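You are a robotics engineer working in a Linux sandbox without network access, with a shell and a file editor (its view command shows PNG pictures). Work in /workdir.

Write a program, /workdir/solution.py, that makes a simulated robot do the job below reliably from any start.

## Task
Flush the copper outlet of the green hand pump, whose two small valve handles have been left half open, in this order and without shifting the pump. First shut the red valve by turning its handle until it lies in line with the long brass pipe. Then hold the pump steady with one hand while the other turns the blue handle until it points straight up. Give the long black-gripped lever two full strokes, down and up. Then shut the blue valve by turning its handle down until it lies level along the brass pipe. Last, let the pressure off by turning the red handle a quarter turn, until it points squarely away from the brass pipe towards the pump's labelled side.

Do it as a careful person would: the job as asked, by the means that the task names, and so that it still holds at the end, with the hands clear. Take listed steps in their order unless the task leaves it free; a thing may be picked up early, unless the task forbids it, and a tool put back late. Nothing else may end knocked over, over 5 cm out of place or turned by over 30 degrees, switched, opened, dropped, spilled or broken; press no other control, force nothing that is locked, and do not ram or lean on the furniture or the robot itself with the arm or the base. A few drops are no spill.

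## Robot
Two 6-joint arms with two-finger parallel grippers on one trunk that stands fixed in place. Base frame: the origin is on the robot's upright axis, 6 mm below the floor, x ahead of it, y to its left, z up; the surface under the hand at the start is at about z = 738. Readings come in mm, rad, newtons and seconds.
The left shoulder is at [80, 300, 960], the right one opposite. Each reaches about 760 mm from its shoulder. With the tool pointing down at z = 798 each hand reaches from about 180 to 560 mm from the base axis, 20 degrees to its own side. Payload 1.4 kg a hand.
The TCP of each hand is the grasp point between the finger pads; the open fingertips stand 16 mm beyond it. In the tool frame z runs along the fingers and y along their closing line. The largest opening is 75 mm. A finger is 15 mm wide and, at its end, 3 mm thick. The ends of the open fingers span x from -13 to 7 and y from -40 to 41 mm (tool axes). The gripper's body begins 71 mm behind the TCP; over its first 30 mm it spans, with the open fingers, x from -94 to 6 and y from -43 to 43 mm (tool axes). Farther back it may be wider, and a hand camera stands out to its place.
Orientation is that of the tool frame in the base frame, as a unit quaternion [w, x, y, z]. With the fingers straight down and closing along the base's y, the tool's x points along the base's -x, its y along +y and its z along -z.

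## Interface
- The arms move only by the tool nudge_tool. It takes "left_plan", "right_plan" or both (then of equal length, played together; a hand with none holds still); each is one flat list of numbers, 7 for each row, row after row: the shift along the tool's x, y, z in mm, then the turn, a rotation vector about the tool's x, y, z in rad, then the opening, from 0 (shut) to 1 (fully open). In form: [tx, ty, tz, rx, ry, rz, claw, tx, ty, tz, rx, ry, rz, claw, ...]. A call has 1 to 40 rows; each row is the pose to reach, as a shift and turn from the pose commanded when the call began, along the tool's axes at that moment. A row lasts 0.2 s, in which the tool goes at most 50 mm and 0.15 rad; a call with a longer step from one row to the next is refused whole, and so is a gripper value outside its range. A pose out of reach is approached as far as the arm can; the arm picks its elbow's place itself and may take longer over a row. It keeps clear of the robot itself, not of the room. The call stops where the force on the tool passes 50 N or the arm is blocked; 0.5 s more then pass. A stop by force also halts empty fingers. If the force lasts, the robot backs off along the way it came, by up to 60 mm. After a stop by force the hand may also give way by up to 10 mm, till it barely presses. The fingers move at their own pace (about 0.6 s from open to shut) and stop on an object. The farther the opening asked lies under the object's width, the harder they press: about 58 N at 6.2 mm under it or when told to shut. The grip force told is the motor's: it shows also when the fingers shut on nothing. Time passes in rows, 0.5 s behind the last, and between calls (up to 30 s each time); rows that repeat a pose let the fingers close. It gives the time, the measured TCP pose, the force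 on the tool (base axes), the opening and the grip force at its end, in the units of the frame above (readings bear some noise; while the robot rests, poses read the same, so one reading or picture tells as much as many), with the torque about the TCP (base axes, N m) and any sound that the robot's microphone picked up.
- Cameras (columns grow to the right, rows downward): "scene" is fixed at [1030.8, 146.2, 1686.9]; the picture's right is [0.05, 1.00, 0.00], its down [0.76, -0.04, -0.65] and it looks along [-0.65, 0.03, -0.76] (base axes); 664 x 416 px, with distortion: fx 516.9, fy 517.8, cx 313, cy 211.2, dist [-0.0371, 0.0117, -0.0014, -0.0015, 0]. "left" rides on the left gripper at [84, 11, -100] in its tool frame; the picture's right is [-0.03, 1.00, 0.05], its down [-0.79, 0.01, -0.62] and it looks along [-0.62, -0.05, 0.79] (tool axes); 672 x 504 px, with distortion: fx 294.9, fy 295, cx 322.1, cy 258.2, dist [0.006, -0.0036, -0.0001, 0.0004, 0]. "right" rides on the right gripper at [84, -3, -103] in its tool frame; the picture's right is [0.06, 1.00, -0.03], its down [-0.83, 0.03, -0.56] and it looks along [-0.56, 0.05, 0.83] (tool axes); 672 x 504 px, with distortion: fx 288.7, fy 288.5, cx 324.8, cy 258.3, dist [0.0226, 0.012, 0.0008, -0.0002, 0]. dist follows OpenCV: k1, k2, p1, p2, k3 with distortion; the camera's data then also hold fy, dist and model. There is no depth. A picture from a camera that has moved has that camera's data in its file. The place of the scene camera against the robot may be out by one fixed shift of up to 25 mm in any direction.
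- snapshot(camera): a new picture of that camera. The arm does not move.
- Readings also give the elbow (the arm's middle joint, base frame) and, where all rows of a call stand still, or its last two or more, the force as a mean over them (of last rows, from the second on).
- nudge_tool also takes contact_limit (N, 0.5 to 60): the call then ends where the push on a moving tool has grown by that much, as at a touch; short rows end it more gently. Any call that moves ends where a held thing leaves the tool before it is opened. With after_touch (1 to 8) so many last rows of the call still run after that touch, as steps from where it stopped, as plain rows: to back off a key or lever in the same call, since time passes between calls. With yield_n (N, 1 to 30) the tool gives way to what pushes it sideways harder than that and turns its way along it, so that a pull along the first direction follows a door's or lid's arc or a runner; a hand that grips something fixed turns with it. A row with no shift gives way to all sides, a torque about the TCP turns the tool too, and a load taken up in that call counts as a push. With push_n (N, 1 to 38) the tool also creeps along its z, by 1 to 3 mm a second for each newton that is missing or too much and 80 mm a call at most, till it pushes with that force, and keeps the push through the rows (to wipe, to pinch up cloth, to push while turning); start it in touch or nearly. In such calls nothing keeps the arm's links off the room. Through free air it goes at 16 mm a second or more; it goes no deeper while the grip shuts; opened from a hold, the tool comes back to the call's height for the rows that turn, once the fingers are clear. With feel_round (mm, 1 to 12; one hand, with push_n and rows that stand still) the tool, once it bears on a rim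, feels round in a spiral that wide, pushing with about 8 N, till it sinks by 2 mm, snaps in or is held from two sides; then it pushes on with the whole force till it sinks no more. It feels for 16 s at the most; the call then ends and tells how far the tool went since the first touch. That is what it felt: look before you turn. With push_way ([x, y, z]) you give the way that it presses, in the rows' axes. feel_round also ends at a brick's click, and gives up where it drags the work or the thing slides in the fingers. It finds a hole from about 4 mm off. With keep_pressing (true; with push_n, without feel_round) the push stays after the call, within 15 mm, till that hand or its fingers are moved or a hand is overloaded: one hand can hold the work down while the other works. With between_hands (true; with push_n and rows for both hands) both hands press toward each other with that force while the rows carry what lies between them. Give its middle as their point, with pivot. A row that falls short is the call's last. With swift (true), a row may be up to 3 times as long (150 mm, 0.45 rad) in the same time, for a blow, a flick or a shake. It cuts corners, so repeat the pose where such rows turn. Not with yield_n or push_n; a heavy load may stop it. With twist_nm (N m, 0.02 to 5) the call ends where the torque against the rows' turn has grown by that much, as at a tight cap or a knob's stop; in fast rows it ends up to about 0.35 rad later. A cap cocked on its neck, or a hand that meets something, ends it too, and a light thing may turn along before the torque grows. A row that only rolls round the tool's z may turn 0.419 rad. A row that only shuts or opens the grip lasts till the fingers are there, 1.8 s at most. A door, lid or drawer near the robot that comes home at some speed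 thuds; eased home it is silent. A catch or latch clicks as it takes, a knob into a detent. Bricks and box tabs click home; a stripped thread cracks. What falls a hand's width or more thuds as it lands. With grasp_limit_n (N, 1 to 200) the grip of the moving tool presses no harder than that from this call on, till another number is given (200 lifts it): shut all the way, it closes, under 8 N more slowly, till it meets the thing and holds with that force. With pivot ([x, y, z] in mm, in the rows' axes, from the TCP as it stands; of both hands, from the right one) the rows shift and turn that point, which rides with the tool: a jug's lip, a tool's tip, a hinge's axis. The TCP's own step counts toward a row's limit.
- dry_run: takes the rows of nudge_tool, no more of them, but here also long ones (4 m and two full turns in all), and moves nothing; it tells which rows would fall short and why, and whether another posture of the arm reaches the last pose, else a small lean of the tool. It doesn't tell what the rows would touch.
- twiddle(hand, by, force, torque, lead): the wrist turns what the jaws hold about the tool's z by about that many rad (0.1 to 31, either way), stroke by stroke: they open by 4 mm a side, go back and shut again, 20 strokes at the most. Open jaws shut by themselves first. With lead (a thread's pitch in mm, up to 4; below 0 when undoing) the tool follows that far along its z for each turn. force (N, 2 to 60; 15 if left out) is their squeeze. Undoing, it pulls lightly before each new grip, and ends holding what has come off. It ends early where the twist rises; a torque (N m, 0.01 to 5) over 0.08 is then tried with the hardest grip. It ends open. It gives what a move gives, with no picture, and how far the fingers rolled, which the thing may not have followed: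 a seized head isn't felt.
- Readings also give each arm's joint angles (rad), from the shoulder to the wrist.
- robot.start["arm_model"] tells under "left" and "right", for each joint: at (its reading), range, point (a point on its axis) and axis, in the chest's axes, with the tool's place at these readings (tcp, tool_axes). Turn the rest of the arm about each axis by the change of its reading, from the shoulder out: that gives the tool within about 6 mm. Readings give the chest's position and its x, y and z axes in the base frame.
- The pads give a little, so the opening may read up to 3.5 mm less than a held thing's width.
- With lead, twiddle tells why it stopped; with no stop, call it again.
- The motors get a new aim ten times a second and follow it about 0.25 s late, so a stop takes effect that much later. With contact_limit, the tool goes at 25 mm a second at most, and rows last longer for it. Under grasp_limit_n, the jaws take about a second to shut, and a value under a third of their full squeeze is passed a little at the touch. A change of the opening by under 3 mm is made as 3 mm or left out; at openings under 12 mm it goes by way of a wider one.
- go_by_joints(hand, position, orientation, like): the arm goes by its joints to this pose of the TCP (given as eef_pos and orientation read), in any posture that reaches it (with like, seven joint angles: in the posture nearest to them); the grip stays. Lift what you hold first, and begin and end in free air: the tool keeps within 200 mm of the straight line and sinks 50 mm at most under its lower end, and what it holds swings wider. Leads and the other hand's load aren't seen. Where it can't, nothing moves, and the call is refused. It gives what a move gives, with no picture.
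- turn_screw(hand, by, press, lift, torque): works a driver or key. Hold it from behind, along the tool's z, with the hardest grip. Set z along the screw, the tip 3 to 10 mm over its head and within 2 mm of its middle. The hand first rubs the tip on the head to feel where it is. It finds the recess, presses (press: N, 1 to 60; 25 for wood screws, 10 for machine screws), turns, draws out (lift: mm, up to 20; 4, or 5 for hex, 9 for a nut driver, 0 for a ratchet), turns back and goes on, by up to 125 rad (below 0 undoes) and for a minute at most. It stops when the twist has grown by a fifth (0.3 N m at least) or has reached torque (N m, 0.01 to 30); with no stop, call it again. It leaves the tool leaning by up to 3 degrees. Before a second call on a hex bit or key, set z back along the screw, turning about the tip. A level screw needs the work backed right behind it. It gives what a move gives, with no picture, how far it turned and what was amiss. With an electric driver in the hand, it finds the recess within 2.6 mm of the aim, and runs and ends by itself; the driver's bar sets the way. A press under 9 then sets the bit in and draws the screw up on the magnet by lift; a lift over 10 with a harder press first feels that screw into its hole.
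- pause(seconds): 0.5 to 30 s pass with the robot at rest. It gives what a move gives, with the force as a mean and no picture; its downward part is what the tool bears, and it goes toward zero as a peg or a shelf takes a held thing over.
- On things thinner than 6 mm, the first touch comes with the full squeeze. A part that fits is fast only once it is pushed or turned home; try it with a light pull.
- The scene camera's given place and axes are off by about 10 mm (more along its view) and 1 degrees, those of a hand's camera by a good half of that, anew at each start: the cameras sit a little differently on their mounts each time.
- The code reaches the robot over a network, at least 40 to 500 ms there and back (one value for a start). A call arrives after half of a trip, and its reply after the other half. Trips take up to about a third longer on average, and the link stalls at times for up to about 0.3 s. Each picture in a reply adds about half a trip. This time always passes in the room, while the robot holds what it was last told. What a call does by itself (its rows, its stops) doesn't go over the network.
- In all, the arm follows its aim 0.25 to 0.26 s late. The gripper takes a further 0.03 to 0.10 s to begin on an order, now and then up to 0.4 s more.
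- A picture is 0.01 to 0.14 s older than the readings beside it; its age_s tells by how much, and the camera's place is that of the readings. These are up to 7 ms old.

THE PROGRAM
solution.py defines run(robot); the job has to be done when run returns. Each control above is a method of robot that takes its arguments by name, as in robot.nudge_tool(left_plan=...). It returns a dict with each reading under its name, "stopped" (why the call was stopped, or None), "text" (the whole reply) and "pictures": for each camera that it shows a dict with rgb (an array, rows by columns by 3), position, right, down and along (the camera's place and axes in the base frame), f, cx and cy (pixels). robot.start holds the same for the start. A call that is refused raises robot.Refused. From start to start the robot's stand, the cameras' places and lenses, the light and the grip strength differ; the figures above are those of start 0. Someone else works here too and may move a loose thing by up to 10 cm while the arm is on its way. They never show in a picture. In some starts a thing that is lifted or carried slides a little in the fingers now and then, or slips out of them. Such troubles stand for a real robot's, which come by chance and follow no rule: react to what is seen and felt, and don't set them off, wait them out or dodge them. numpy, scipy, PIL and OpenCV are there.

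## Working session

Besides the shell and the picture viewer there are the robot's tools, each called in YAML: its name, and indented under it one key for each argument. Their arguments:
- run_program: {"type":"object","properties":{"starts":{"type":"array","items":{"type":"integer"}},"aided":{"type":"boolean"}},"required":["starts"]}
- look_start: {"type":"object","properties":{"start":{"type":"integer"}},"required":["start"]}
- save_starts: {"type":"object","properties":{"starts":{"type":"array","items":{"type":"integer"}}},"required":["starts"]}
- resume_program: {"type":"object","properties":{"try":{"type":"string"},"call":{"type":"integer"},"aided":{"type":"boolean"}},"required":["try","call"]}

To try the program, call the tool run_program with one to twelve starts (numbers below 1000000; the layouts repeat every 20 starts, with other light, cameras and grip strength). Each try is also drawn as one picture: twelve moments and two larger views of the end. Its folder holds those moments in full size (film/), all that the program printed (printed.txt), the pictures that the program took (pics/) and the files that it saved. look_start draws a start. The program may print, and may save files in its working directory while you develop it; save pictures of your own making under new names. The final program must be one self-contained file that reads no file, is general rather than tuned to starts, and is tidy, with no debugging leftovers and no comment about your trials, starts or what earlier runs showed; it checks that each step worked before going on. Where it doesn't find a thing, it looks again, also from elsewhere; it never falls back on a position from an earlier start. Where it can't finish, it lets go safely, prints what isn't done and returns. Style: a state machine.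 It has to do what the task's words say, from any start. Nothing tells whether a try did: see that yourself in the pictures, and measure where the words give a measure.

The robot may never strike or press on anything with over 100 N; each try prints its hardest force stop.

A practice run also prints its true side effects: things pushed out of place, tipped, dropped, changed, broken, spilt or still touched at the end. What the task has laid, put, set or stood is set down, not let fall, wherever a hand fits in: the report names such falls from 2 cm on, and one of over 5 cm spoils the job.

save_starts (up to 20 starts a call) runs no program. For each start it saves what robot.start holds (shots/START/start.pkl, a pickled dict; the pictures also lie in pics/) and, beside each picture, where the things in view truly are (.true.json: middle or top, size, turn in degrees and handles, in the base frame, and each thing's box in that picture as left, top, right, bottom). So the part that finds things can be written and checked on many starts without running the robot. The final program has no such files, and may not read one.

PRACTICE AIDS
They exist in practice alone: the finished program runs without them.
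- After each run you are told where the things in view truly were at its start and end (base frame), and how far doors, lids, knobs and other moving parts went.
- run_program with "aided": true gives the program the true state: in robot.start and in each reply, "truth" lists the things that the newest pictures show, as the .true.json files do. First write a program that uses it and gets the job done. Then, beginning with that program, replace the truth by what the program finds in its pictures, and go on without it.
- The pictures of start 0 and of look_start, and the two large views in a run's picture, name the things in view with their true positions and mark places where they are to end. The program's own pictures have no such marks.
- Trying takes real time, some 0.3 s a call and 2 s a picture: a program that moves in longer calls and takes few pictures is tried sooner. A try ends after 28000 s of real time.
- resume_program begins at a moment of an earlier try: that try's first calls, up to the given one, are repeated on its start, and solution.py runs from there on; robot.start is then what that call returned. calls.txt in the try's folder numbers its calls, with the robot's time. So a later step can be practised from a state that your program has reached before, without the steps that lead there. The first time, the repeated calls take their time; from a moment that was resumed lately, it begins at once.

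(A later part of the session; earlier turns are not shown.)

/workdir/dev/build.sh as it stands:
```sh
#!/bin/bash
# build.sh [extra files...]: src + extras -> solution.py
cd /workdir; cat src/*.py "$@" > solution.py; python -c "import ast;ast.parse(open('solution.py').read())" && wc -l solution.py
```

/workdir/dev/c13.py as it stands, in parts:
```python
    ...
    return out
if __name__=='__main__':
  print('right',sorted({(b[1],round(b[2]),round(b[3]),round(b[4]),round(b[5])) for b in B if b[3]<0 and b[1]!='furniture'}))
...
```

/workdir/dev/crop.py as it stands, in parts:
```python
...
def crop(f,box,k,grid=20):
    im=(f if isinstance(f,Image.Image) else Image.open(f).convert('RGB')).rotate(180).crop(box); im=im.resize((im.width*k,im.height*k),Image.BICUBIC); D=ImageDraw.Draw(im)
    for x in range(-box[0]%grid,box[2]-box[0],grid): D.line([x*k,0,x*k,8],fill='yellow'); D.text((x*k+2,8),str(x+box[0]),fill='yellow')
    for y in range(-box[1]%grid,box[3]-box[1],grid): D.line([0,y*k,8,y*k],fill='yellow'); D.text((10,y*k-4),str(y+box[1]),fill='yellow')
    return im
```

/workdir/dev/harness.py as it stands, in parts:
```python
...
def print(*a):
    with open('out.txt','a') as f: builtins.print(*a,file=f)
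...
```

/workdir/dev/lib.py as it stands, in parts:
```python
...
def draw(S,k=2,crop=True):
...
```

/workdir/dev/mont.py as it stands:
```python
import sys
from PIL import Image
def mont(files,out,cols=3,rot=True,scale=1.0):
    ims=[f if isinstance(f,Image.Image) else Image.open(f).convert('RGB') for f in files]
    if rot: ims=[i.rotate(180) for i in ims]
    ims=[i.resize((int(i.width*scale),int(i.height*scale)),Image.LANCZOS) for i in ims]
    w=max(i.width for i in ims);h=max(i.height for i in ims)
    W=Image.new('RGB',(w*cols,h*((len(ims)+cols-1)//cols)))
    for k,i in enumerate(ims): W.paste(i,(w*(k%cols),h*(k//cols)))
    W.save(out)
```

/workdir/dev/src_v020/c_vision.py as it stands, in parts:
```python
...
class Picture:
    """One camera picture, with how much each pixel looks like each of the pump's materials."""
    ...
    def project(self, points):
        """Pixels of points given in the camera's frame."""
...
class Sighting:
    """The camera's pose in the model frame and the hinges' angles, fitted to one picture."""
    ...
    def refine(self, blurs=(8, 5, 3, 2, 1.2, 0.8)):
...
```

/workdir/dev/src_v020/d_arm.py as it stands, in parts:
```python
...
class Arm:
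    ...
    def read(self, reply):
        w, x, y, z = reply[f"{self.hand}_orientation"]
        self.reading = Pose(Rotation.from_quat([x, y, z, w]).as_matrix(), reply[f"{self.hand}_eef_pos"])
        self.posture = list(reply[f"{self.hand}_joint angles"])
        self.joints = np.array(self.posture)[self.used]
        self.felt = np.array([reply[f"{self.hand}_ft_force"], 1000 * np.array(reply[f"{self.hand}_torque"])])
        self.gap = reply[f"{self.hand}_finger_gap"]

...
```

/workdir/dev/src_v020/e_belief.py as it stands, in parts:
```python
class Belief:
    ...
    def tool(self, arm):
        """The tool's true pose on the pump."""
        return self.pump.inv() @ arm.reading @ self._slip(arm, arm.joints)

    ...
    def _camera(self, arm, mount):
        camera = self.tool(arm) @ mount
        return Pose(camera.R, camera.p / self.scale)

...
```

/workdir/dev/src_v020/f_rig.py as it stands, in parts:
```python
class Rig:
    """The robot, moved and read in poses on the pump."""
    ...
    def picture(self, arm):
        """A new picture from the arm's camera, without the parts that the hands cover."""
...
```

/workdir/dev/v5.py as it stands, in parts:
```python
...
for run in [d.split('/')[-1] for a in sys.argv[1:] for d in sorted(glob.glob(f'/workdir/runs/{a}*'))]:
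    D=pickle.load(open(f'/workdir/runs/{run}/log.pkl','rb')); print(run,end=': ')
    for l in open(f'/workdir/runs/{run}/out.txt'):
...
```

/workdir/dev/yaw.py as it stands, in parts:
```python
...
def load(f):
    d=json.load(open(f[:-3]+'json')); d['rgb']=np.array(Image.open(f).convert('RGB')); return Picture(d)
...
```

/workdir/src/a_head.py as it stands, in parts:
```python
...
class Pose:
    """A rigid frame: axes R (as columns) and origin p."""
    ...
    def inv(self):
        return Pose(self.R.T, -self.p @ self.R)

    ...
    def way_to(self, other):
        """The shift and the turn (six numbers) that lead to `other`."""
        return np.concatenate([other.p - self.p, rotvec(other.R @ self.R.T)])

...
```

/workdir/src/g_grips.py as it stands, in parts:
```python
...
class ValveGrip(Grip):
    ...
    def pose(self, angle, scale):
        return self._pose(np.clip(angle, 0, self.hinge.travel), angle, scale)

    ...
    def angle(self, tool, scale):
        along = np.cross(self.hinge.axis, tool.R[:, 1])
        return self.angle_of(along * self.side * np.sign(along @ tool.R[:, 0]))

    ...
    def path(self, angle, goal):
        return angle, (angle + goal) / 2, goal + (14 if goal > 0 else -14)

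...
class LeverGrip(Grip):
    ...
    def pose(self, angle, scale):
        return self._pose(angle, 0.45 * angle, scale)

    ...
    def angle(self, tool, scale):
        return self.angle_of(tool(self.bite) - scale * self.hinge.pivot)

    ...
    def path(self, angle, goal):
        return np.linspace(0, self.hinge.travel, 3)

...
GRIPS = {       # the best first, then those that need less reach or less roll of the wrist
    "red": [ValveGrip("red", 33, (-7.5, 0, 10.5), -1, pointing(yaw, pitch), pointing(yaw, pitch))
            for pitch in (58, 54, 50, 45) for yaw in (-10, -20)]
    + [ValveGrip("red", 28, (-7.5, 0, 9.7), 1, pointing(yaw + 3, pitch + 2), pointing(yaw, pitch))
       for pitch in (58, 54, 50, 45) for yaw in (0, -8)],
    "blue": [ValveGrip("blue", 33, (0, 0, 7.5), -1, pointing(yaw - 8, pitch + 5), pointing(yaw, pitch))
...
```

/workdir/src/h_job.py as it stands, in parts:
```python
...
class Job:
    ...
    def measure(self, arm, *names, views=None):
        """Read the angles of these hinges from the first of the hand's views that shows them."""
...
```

```bash
cd /workdir && python dev/sum.py 035 | head -3; grep -v WATCH runs/035_start39608/out.txt | sed -n 8,28p | cut -c1-75; python - <<'EOF'
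from PIL import Image
import glob
d='/workdir/runs/034_start39608/pics/'
im=Image.open(d+'030_right.png'); print(im.size)
import sys; sys.path.insert(0,'/workdir/dev'); exec(open('/workdir/dev/lib.py').read())
j=json.load(open(d+'030_right.json')); j['rgb']=np.array(im.convert('RGB')); p=Picture(j)
c=p.project(p.pose.inv()(np.array([626,79,904.]))); print(c)
ks=[30,35,40,42,44,79,91,95]
W=Image.new('RGB',(1280,640))
for i,k in enumerate(ks):
    a=Image.open(d+'%03d_right.png'%k).crop((c[0]-53,c[1]-53,c[0]+53,c[1]+53)).resize((320,320),Image.BICUBIC).rotate(180)
    W.paste(a,(i%4*320,i//4*320))
W.save('/tmp/slip.png')
EOF
```

```text
== 035_start39608
 r=44.0 b=44.0 l=35.6
red2 at[2,1,-1]lag9 W1.52 | n15 end-10.4 true -0 ld0.8/1.1 gap14-16 z0..3 F12 r=1.0 hold[0,1,-1]lag6 47.3
  restate [-0.  -0.5  0.   0.  -0.  -0.1] [-1.4 -0.6  5.1 -0.3 -0.9  0.4] 2
look#11 left 0.52 380 [2.1 0.9 0.4] s 0.954
look#13 left 0.53 392 [-0.6 -0.4  1. ] s 0.955
  creep#21 [ 1.5  0.8 -0.7] [-0.8  0.1  1.3] lag 9
  fingers 0 14.4 [-0.4 -0.5  0.3] 58.3 TRUE r 45 b 45 l 36 pump [688.0, 52.
take red 2
   > 37.8 40.9 u -0.40 [ 0.3 -1.4  0.9] 14.4 [-11.   5.   1.] tq 0.70 r 42 
   > 33.9 36.8 u -0.55 [-1.1 -3.6  2. ] 14.6 [-1.  1.  8.] tq 0.79 r 38 b 4
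   > 29.8 32.3 u -0.70 [-1.2 -6.   3.1] 14.6 [ 0. -2. 13.] tq 0.58 r 34 b 4
   > 25.3 27.7 u -0.83 [-0.9 -6.5  3. ] 14.7 [-8.  2. 14.] tq 0.77 r 31 b 4
   > 20.7 22.7 u -0.95 [-0.1 -6.6  2.3] 14.8 [ 1. -2. 12.] tq 0.57 r 26 b 4
   > 15.7 18.0 u -1.05 [ 0.3 -7.2  1.9] 15.0 [-5.  0. 13.] tq 0.73 r 22 b 4
   > 11.0 12.9 u -1.16 [ 1.1 -7.6  1.4] 15.3 [-8.  2. 12.] tq 0.77 r 18 b 4
   > 5.9 7.8 u -1.26 [ 1.6 -7.7  0.9] 15.4 [-6. -0. 12.] tq 0.73 r 14 b 45 
   > 0.8 2.6 u -1.35 [ 2.2 -7.8  0.1] 15.7 [-6.  0. 13.] tq 0.77 r 10 b 45 
   > -0.9 0.7 u -1.44 [ 2.4 -7.8  0.1] 15.7 [ 4. -5. 15.] tq 0.81 r 8 b 45 
   > -2.8 -0.8 u -1.52 [ 2.7 -7.9  0.2] 15.8 [-5. -1. 12.] tq 0.78 r 7 b 45
   > -4.3 -3.6 u -1.62 [ 2.8 -6.7  0.7] 16.0 [-4. -4. 13.] tq 0.78 r 5 b 45
   > -7.1 -6.6 u -1.65 [ 2.9 -5.5  1.4] 16.1 [-8.  1. 11.] tq 0.83 r 3 b 45
   > -10.1 -9.2 u -1.68 [ 3.2 -4.5  1.4] 16.2 [-6. -1. 10.] tq 0.78 r 1 b 4
   > -12.7 -10.4 u -1.72 [ 3.3 -4.   1.7] 16.2 [-3. -2. 12.] tq 1.13 r -0 b
(672, 504)
[388.56  95.24]
```

View /tmp/slip.png

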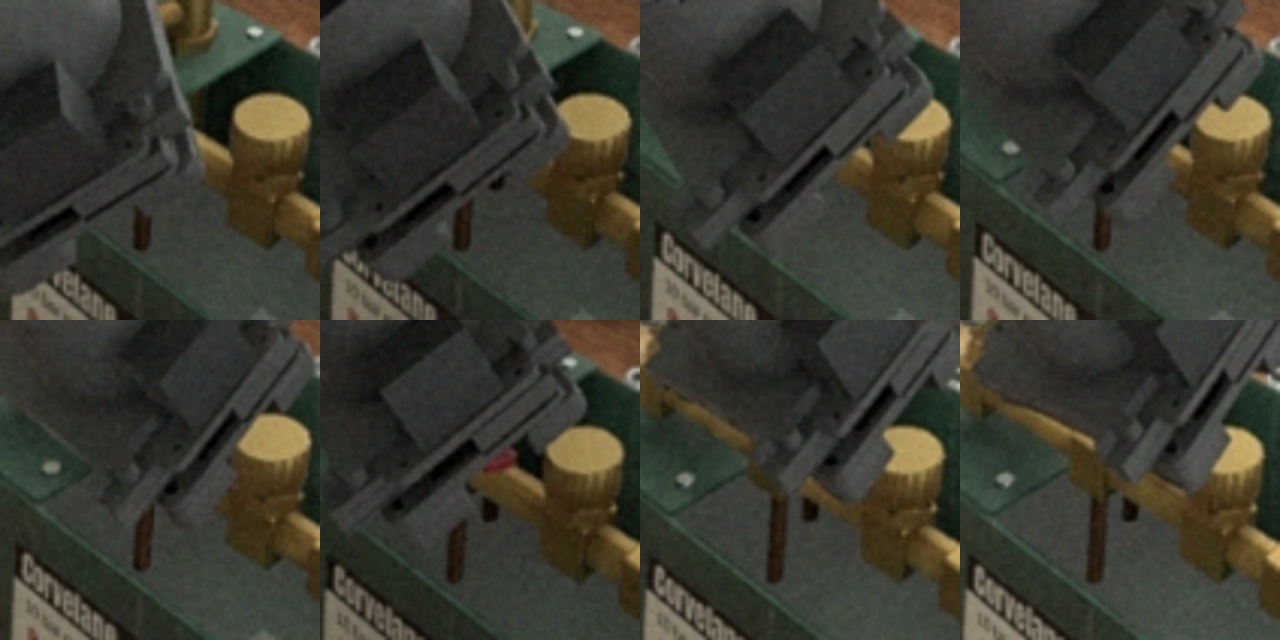

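```bash
cd /workdir && python dev/sum.py 035 | tail -1; grep -B1 -E "WATCH [0-9.]+ [0-9]+ -?([1-9]|0\.[3-9])" runs/035_start39608/out.txt | cut -c1-140; sed -n 20,44p runs/034_start39608/calls.txt | tr '\n' ';'; cat > dev/exp13.py <<'EOF'


def run(robot):
    import builtins
    s=robot.start; T={t['name']:t for t in (s['truth']['things'] if isinstance(s['truth'],dict) else s['truth'])}
    builtins.print([l for l in s['text'].splitlines() if not l.startswith(('right','chest'))][:12],T.get('red release valve'))
    robot.snapshot(camera='left')
EOF
dev/build.sh dev/exp13.py
```

```text
red8 at[-1,1,-1]lag9 W-1.74 | n16 end94.0 true 90 ld0.7/1.3 gap13-15 z0..5 F8 r=88.0 DONE  minmatch [0.44, 88.0] [0.51, 140.0] [0.31, 134.0]
   > 0.8 2.6 u -1.35 [ 2.2 -7.8  0.1] 15.7 [-6.  0. 13.] tq 0.77 r 10 b 45 l 36 pump [688.0, 52.0, 861.0] -95.0
WATCH 0.34 164 1.52 sum 1.45 yaw 63.0
--
   > 27.6 26.2 u 1.14 [4.6 1.  4.9] 15.0 [ 8. -1. 14.] tq -0.76 r 21 b -0 l 36 pump [688.0, 52.0, 861.0] -95.0
WATCH 0.44 189 -1.74 sum -1.71 yaw 62.8
20 37.0 s nudge_tool;21 38.0 s nudge_tool;22 39.5 s nudge_tool;23 41.0 s nudge_tool;24 41.3 s snapshot;25 43.6 s nudge_tool;26 43.9 s snapshot;27 46.2 s nudge_tool;28 46.4 s snapshot;29 48.1 s nudge_tool;30 48.4 s snapshot;31 50.0 s nudge_tool;32 50.2 s snapshot;33 51.8 s nudge_tool;34 52.1 s snapshot;35 54.9 s nudge_tool;36 55.1 s snapshot;37 57.2 s nudge_tool;38 60.8 s nudge_tool;39 61.8 s nudge_tool;40 63.3 s nudge_tool;41 65.2 s nudge_tool;42 69.1 s nudge_tool;43 71.6 s nudge_tool;44 71.9 s snapshot;1186 solution.py
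```

resume_program:
  try: "034_start39608"
  call: 37
  aided: true

```text
start 39608: the program ran to its end; ended at 58 s after 1 calls; force stops 0; side effects: release valve is still touched; picture: runs/036_start39608/film.png
truly, at the start (base frame, mm): red release valve middle [626.0, 79.0, 904.0], turned to 45.0 degrees (shut 0.0, open 90.0); green test pump middle [688.0, 52.0, 861.0], turned -95.0 degrees; blue stub valve middle [609.0, -70.0, 930.0], turned to 45.0 degrees (shut 0.0, open 90.0); pump lever middle [726.0, 44.0, 1053.0], turned to -0.0 degrees (shut 0.0, open 36.0); cream cleaner middle [568.0, 324.0, 839.0], turned -45.0 degrees; cream cleaner flip lid middle [568.0, 324.0, 943.0], turned to -0.0 degrees (shut 0.0, open 150.0); narrow waste elbow middle [441.0, -370.0, 761.0], turned -18.0 degrees; lid middle [497.0, -235.0, 923.0], turned -169.0 degrees; furniture polish can middle [497.0, -235.0, 834.0], turned -169.0 degrees; wide waste elbow middle [540.0, -361.0, 763.0], turned -65.0 degrees; waste pipe adaptor middle [546.0, -469.0, 763.0], turned -95.0 degrees; swept waste bend middle [465.0, -546.0, 764.0], turned -99.0 degrees; swept waste tee middle [595.0, -424.0, 763.0], turned -60.0 degrees; brass blanking cap middle [639.0, 28.0, 909.0], turned -95.0 degrees; large push-fit coupler collar middle [412.0, -633.0, 759.0], turned to -0.0 degrees (shut 0.0, open 90.0); pump piston middle [736.0, 149.0, 933.0], slid to 0.0 (shut 0.0, open 39.0)
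truly, at the end (base frame, mm): red release valve middle [633.0, 73.0, 904.0], turned to 24.9 degrees (shut 0.0, open 90.0); green test pump middle [688.0, 52.0, 861.0], turned -95.0 degrees; blue stub valve middle [609.0, -70.0, 930.0], turned to 45.0 degrees (shut 0.0, open 90.0); pump lever middle [726.0, 44.0, 1053.0], turned to -0.0 degrees (shut 0.0, open 36.0); brass blanking cap middle [639.0, 28.0, 909.0], turned -95.0 degrees; pump gauge needle middle [643.0, 180.0, 938.0], turned to 0.0 degrees (shut 0.0, open 270.0); pump piston middle [736.0, 149.0, 933.0], slid to 0.0 (shut 0.0, open 39.0); cream cleaner flip lid middle [568.0, 324.0, 943.0], turned to -0.0 degrees (shut 0.0, open 150.0); lid middle [497.0, -235.0, 923.0], turned -169.0 degrees; cream cleaner middle [568.0, 324.0, 839.0], turned -45.0 degrees; small push-fit stop end collet middle [911.0, 162.0, 771.0], slid to -0.0 (shut 0.0, open 1.0); small push-fit stop end collar middle [911.0, 162.0, 758.0], turned to 0.0 degrees (shut 0.0, open 90.0); furniture polish can middle [497.0, -235.0, 834.0], turned -169.0 degrees; long plastic pipe middle [773.0, 354.0, 775.0], turned -95.0 degrees; small push-fit elbow collet middle [914.0, -36.0, 754.0], slid to -0.0 (shut 0.0, open 1.0); small push-fit elbow collar middle [927.0, -37.0, 755.0], turned to 0.0 degrees (shut 0.0, open 90.0)
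truly, parts that move: red release valve turns from 0 (shut) to 90 (open) degrees: 45 at the start, 24.9 to 45 on the way, 24.9 at the end; blue stub valve turns from 0 (shut) to 90 (open) degrees: 45 at the start, 45 to 45 on the way, 45 at the end; pump lever turns from 0 (shut) to 36 (open) degrees: -0 at the start, -0 to -0 on the way, -0 at the end; cream cleaner flip lid turns from 0 (shut) to 150 (open) degrees: -0 at the start, -0 to -0 on the way, -0 at the end; large push-fit coupler collar turns from 0 (shut) to 90 (open) degrees: -0 at the start, -0 to -0 on the way, -0 at the end; pump piston slides from 0 (shut) to 39 (open) mm: 0 at the start, 0 to 0 on the way, 0 at the end; large push-fit coupler collar turns from 0 (shut) to 90 (open) degrees: -0 at the start, -0 to -0 on the way, -0 at the end; large push-fit coupler collar turns from 0 (shut) to 90 (open) degrees: -0 at the start, -0 to -0 on the way, -0 at the end
['time: 57.2', 'left_eef_pos: [620.9, 77.1, 916.4]', 'left_orientation: [0.244, 0.707, 0.639, 0.181]', 'left_ft_force: [-9.3, 2.6, 14.5]', 'left_torque: [0.46, -0.58, -0.6]', 'left_finger_gap: 13.7', 'left_grasp_force: 58.7', 'left_joint angles: [0.492, 0.916, 0.0, 0.915, 0.712, 1.74, -1.232]', 'left_elbow: [262.1, 190.9, 1121.0]', "left joints allow a turn about the tool's z of: [0.873, -3.316]"] {'name': 'red release valve', 'centre': [633.0, 73.0, 904.0], 'handles': [[630.0, 69.0, 905.0]], 'moves': 'turns', 'axis': [0.0, 0.0, -1.0], 'pivot': [645.0, 95.0, 902.0], 'now': 25.0, 'shut_open': [0.0, 90.0]}
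```

```bash
cd /workdir && dev/build.sh && cmp solution.py dev/solution_v034.py
ls runs/036_start39608/pics | tail -4; python - <<'EOF'
from PIL import Image
import glob
f=sorted(glob.glob('/workdir/runs/036_start39608/pics/*left.png'))[-1]
Image.open(f).crop((170,110,500,400)).resize((990,870),Image.BICUBIC).save('/tmp/a.png')
EOF
```

```text
1179 solution.py
048_left.json
048_left.png
```

View /tmp/a.png

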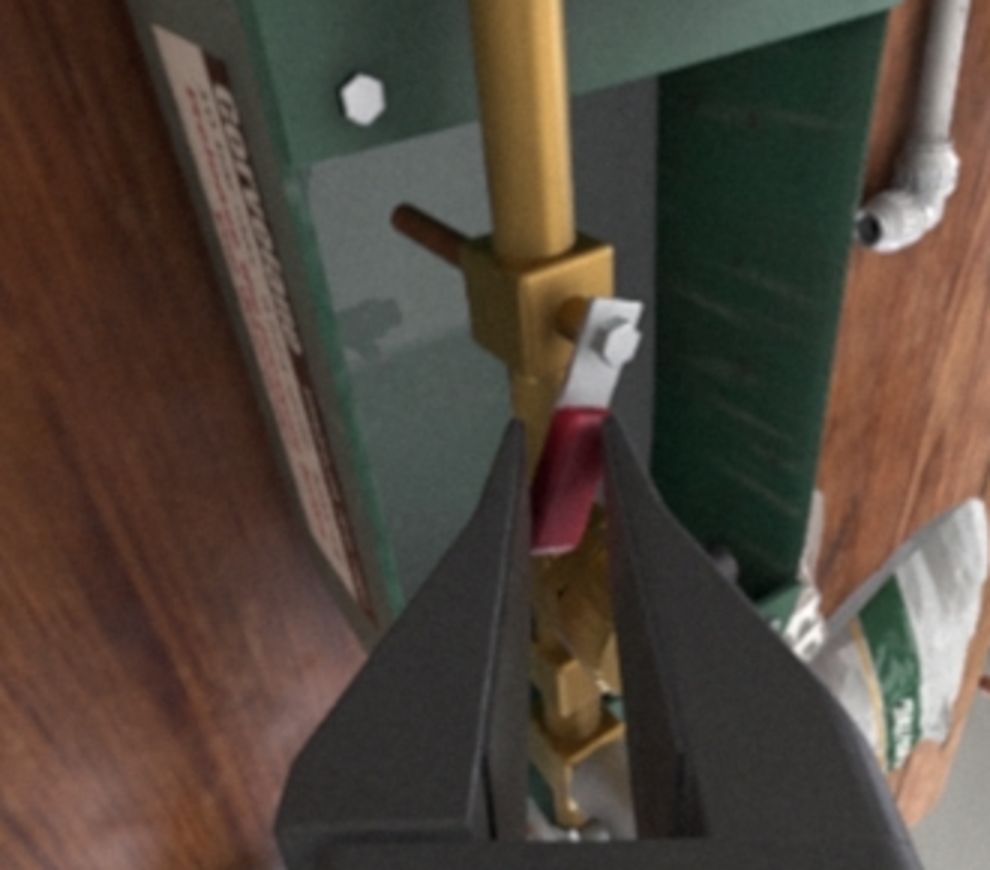

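```bash
cd /workdir && cat > dev/own.py <<'EOF'
import sys,time; sys.path.insert(0,'/workdir/dev'); exec(open('/workdir/dev/lib.py').read())
class Fake:
    Refused=KeyError
    def __init__(s,st): s.start=st
    def snapshot(s,camera): return s.now
def replay(run):
    st,log=pickle.load(open(f'/workdir/runs/{run}/log.pkl','rb')); F=Fake(st); rig=Rig(F)
    for i,(name,k,r) in enumerate(log):
        if name!='snapshot':
            for a in rig.arms: a.read(r)
        if 'est' in r:
            e=r['est']; rig.belief.state=e[2].copy(); rig.angles=dict(e[3])
            if len(e)>4: rig.mounts[k['camera']]=Pose(e[4],e[5])
        F.now=r
        yield i,name,k,r,rig
if __name__=='__main__':
    ims=[]
    for i,name,k,r,rig in replay(sys.argv[1]):
        if name=='snapshot' and k['camera']=='left' and rig.left.gap<20:
            pic=rig.picture(rig.left); cam=rig.belief._camera(rig.left,rig.mounts['left']); T=rig.belief.tool(rig.left)
            a=min((GRIPS['red'][g].angle(T,rig.belief.scale) for g in (0,8)),key=lambda a:abs(a-45))
            t=time.process_time(); S=Sighting(pic,cam,{**rig.angles,'red':np.clip(a,0,90)}).refine((12,8,5,3,2,1.2,.8)); m=S.measure('red')
            print(i,'hand %.1f true %.0f fit %.1f measure %s  %.2f %.0f'%(a,r['T']['red release valve']['now'],S.angles['red'],m and round(m),S.match,S.support),(cam.way_to(S.camera)*[1,1,1,57,57,57]).round(1),'%.1fs'%(time.process_time()-t))
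            ims.append(draw(S,1,False))
    W=Image.new('RGB',(1344,1008))
    for j,n in enumerate(map(int,sys.argv[2:])): W.paste(ims[n],(j%2*672,j//2*504))
    W.save('/tmp/own.png')
EOF
python dev/own.py 032_start17356 1 2 9 14
```

```text
24 hand 3.6 true 1 fit 8.5 measure None  0.48 262 [ 2.6  3.9  1.  -0.8 -0.4  0.8] 0.8s
51 hand 84.3 true 80 fit 89.1 measure None  0.48 554 [ 3.1  2.9  1.  -0.7 -0.4  0.8] 0.9s
54 hand 91.7 true 90 fit 97.6 measure 3  0.49 583 [ 2.7  2.4  0.8 -0.5 -0.4  0.8] 0.9s
57 hand 94.7 true 90 fit 90.5 measure 3  0.50 578 [ 1.4 -1.5  0.5 -0.5 -0.5  2. ] 0.9s
60 hand 97.3 true 90 fit 98.0 measure 3  0.50 574 [ 0.1 -4.1  0.7 -0.5 -0.4  2.9] 1.0s
81 hand 86.4 true 88 fit 81.5 measure None  0.49 561 [ 0.2  2.7  0.2 -0.3 -0.  -0.3] 0.9s
110 hand 7.6 true 12 fit 4.0 measure None  0.43 212 [-0.2  0.3  3.3 -1.2 -1.3 -0.1] 0.8s
113 hand 4.3 true 10 fit 3.3 measure None  0.43 218 [-0.3  0.2  3.6 -1.2 -1.3 -0.3] 0.8s
116 hand 2.1 true 10 fit 2.5 measure None  0.43 222 [-3.2  0.6  4.  -1.2 -1.2 -1.6] 0.8s
119 hand 0.8 true 10 fit 2.1 measure None  0.43 220 [-4.7  0.5  3.7 -1.2 -1.1 -2.2] 0.8s
148 hand 7.7 true 10 fit 13.6 measure None  0.36 206 [ 0.3 -0.7  2.2  0.6 -0.1 -0.2] 0.8s
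151 hand 4.3 true 7 fit 13.0 measure None  0.43 232 [ 1.1 -0.1  0.9  0.2 -0.3 -0.1] 0.8s
154 hand 2.6 true 5 fit 12.1 measure None  0.50 233 [ 1.  -0.7  2.4  0.3 -0.9 -0.2] 0.7s
157 hand 1.6 true 4 fit 11.8 measure None  0.52 237 [ 0.9 -0.7  2.3  0.2 -0.9 -0.2] 0.7s
160 hand -0.5 true 3 fit 7.2 measure None  0.55 242 [ 1.  -1.   3.   0.3 -0.8 -0.2] 0.7s
163 hand -2.2 true 1 fit 3.2 measure None  0.54 246 [ 1.2 -1.5  3.3  0.3 -0.7  0. ] 0.7s
166 hand -4.1 true -0 fit 4.8 measure None  0.53 249 [ 1.1 -1.2  2.9  0.3 -0.8 -0.2] 0.7s
169 hand -5.3 true -0 fit 6.7 measure None  0.53 253 [ 1.2 -1.1  2.8  0.3 -0.7 -0.2] 0.8s
172 hand -6.9 true -0 fit 5.1 measure None  0.54 264 [ 1.2 -1.2  2.7  0.3 -0.8 -0.3] 0.8s
192 hand 3.1 true 1 fit 3.5 measure None  0.48 267 [ 1.6  4.   0.9 -0.9 -0.3  0.5] 0.8s
219 hand 83.2 true 79 fit 84.9 measure None  0.48 554 [ 2.6  2.8  0.7 -0.8 -0.7  0.4] 0.9s
222 hand 91.3 true 90 fit 96.9 measure 2  0.49 586 [ 2.1  2.7  0.5 -0.6 -0.6  0.5] 0.9s
225 hand 94.4 true 90 fit 98.2 measure 4  0.51 590 [ 2.3  1.7  0.9 -0.5 -0.5  0.8] 0.9s
228 hand 97.3 true 90 fit 96.7 measure 5  0.50 575 [ 0.4 -2.6  0.4 -0.5 -0.6  2.1] 0.9s
```

View /tmp/own.png

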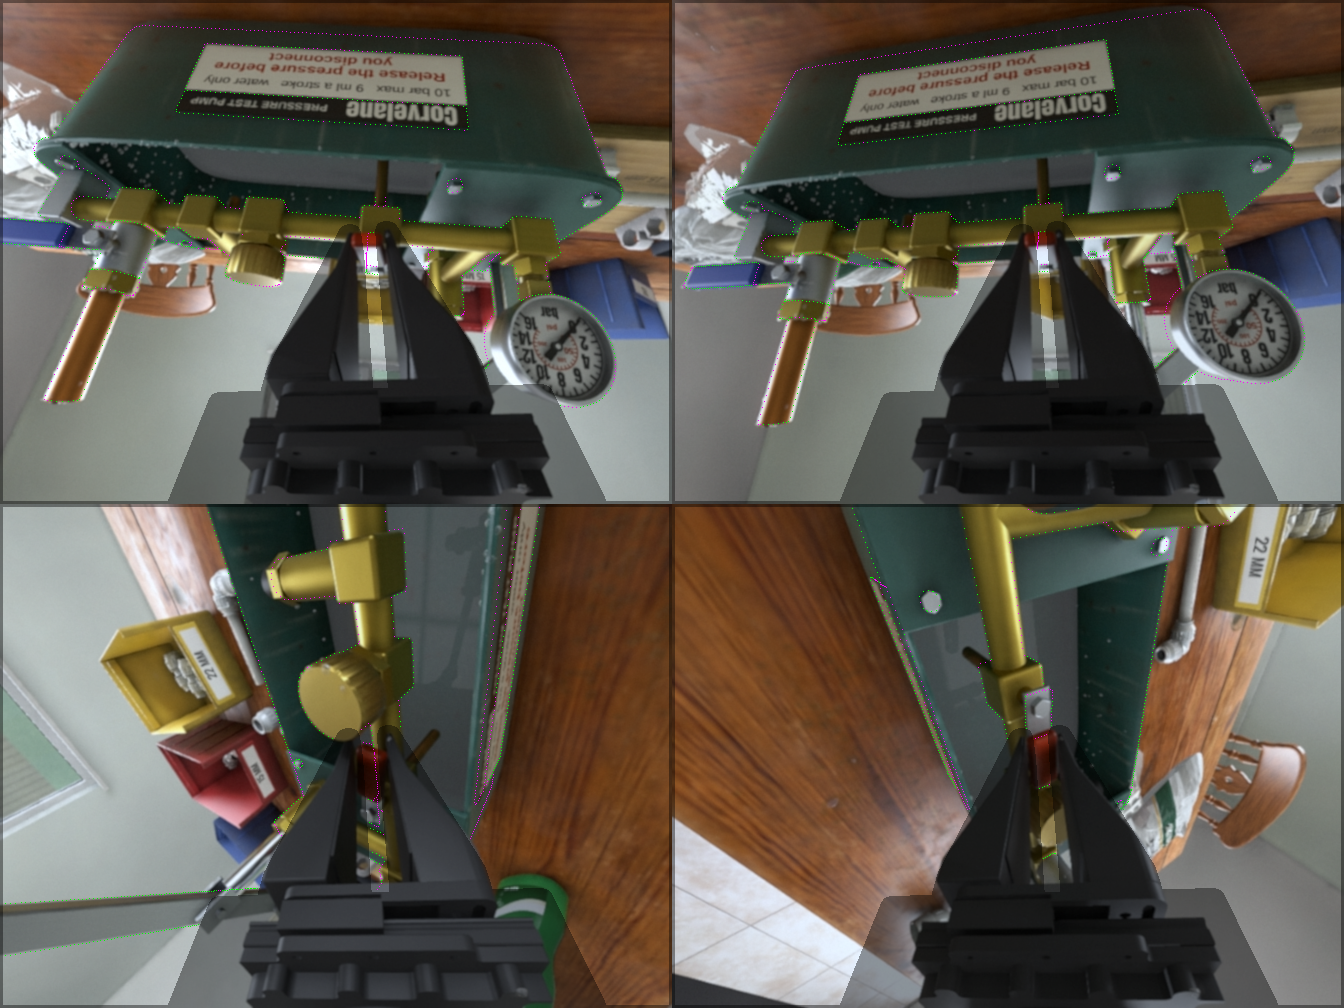

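```bash
cd /workdir && ls && wc -l src/*
```

```text
dev
pics
runs
shots
solution.py
src
start0
  137 src/a_head.py
   58 src/b_model.py
  290 src/c_vision.py
   55 src/d_arm.py
   76 src/e_belief.py
  140 src/f_rig.py
  198 src/g_grips.py
  225 src/h_job.py
 1179 total
```

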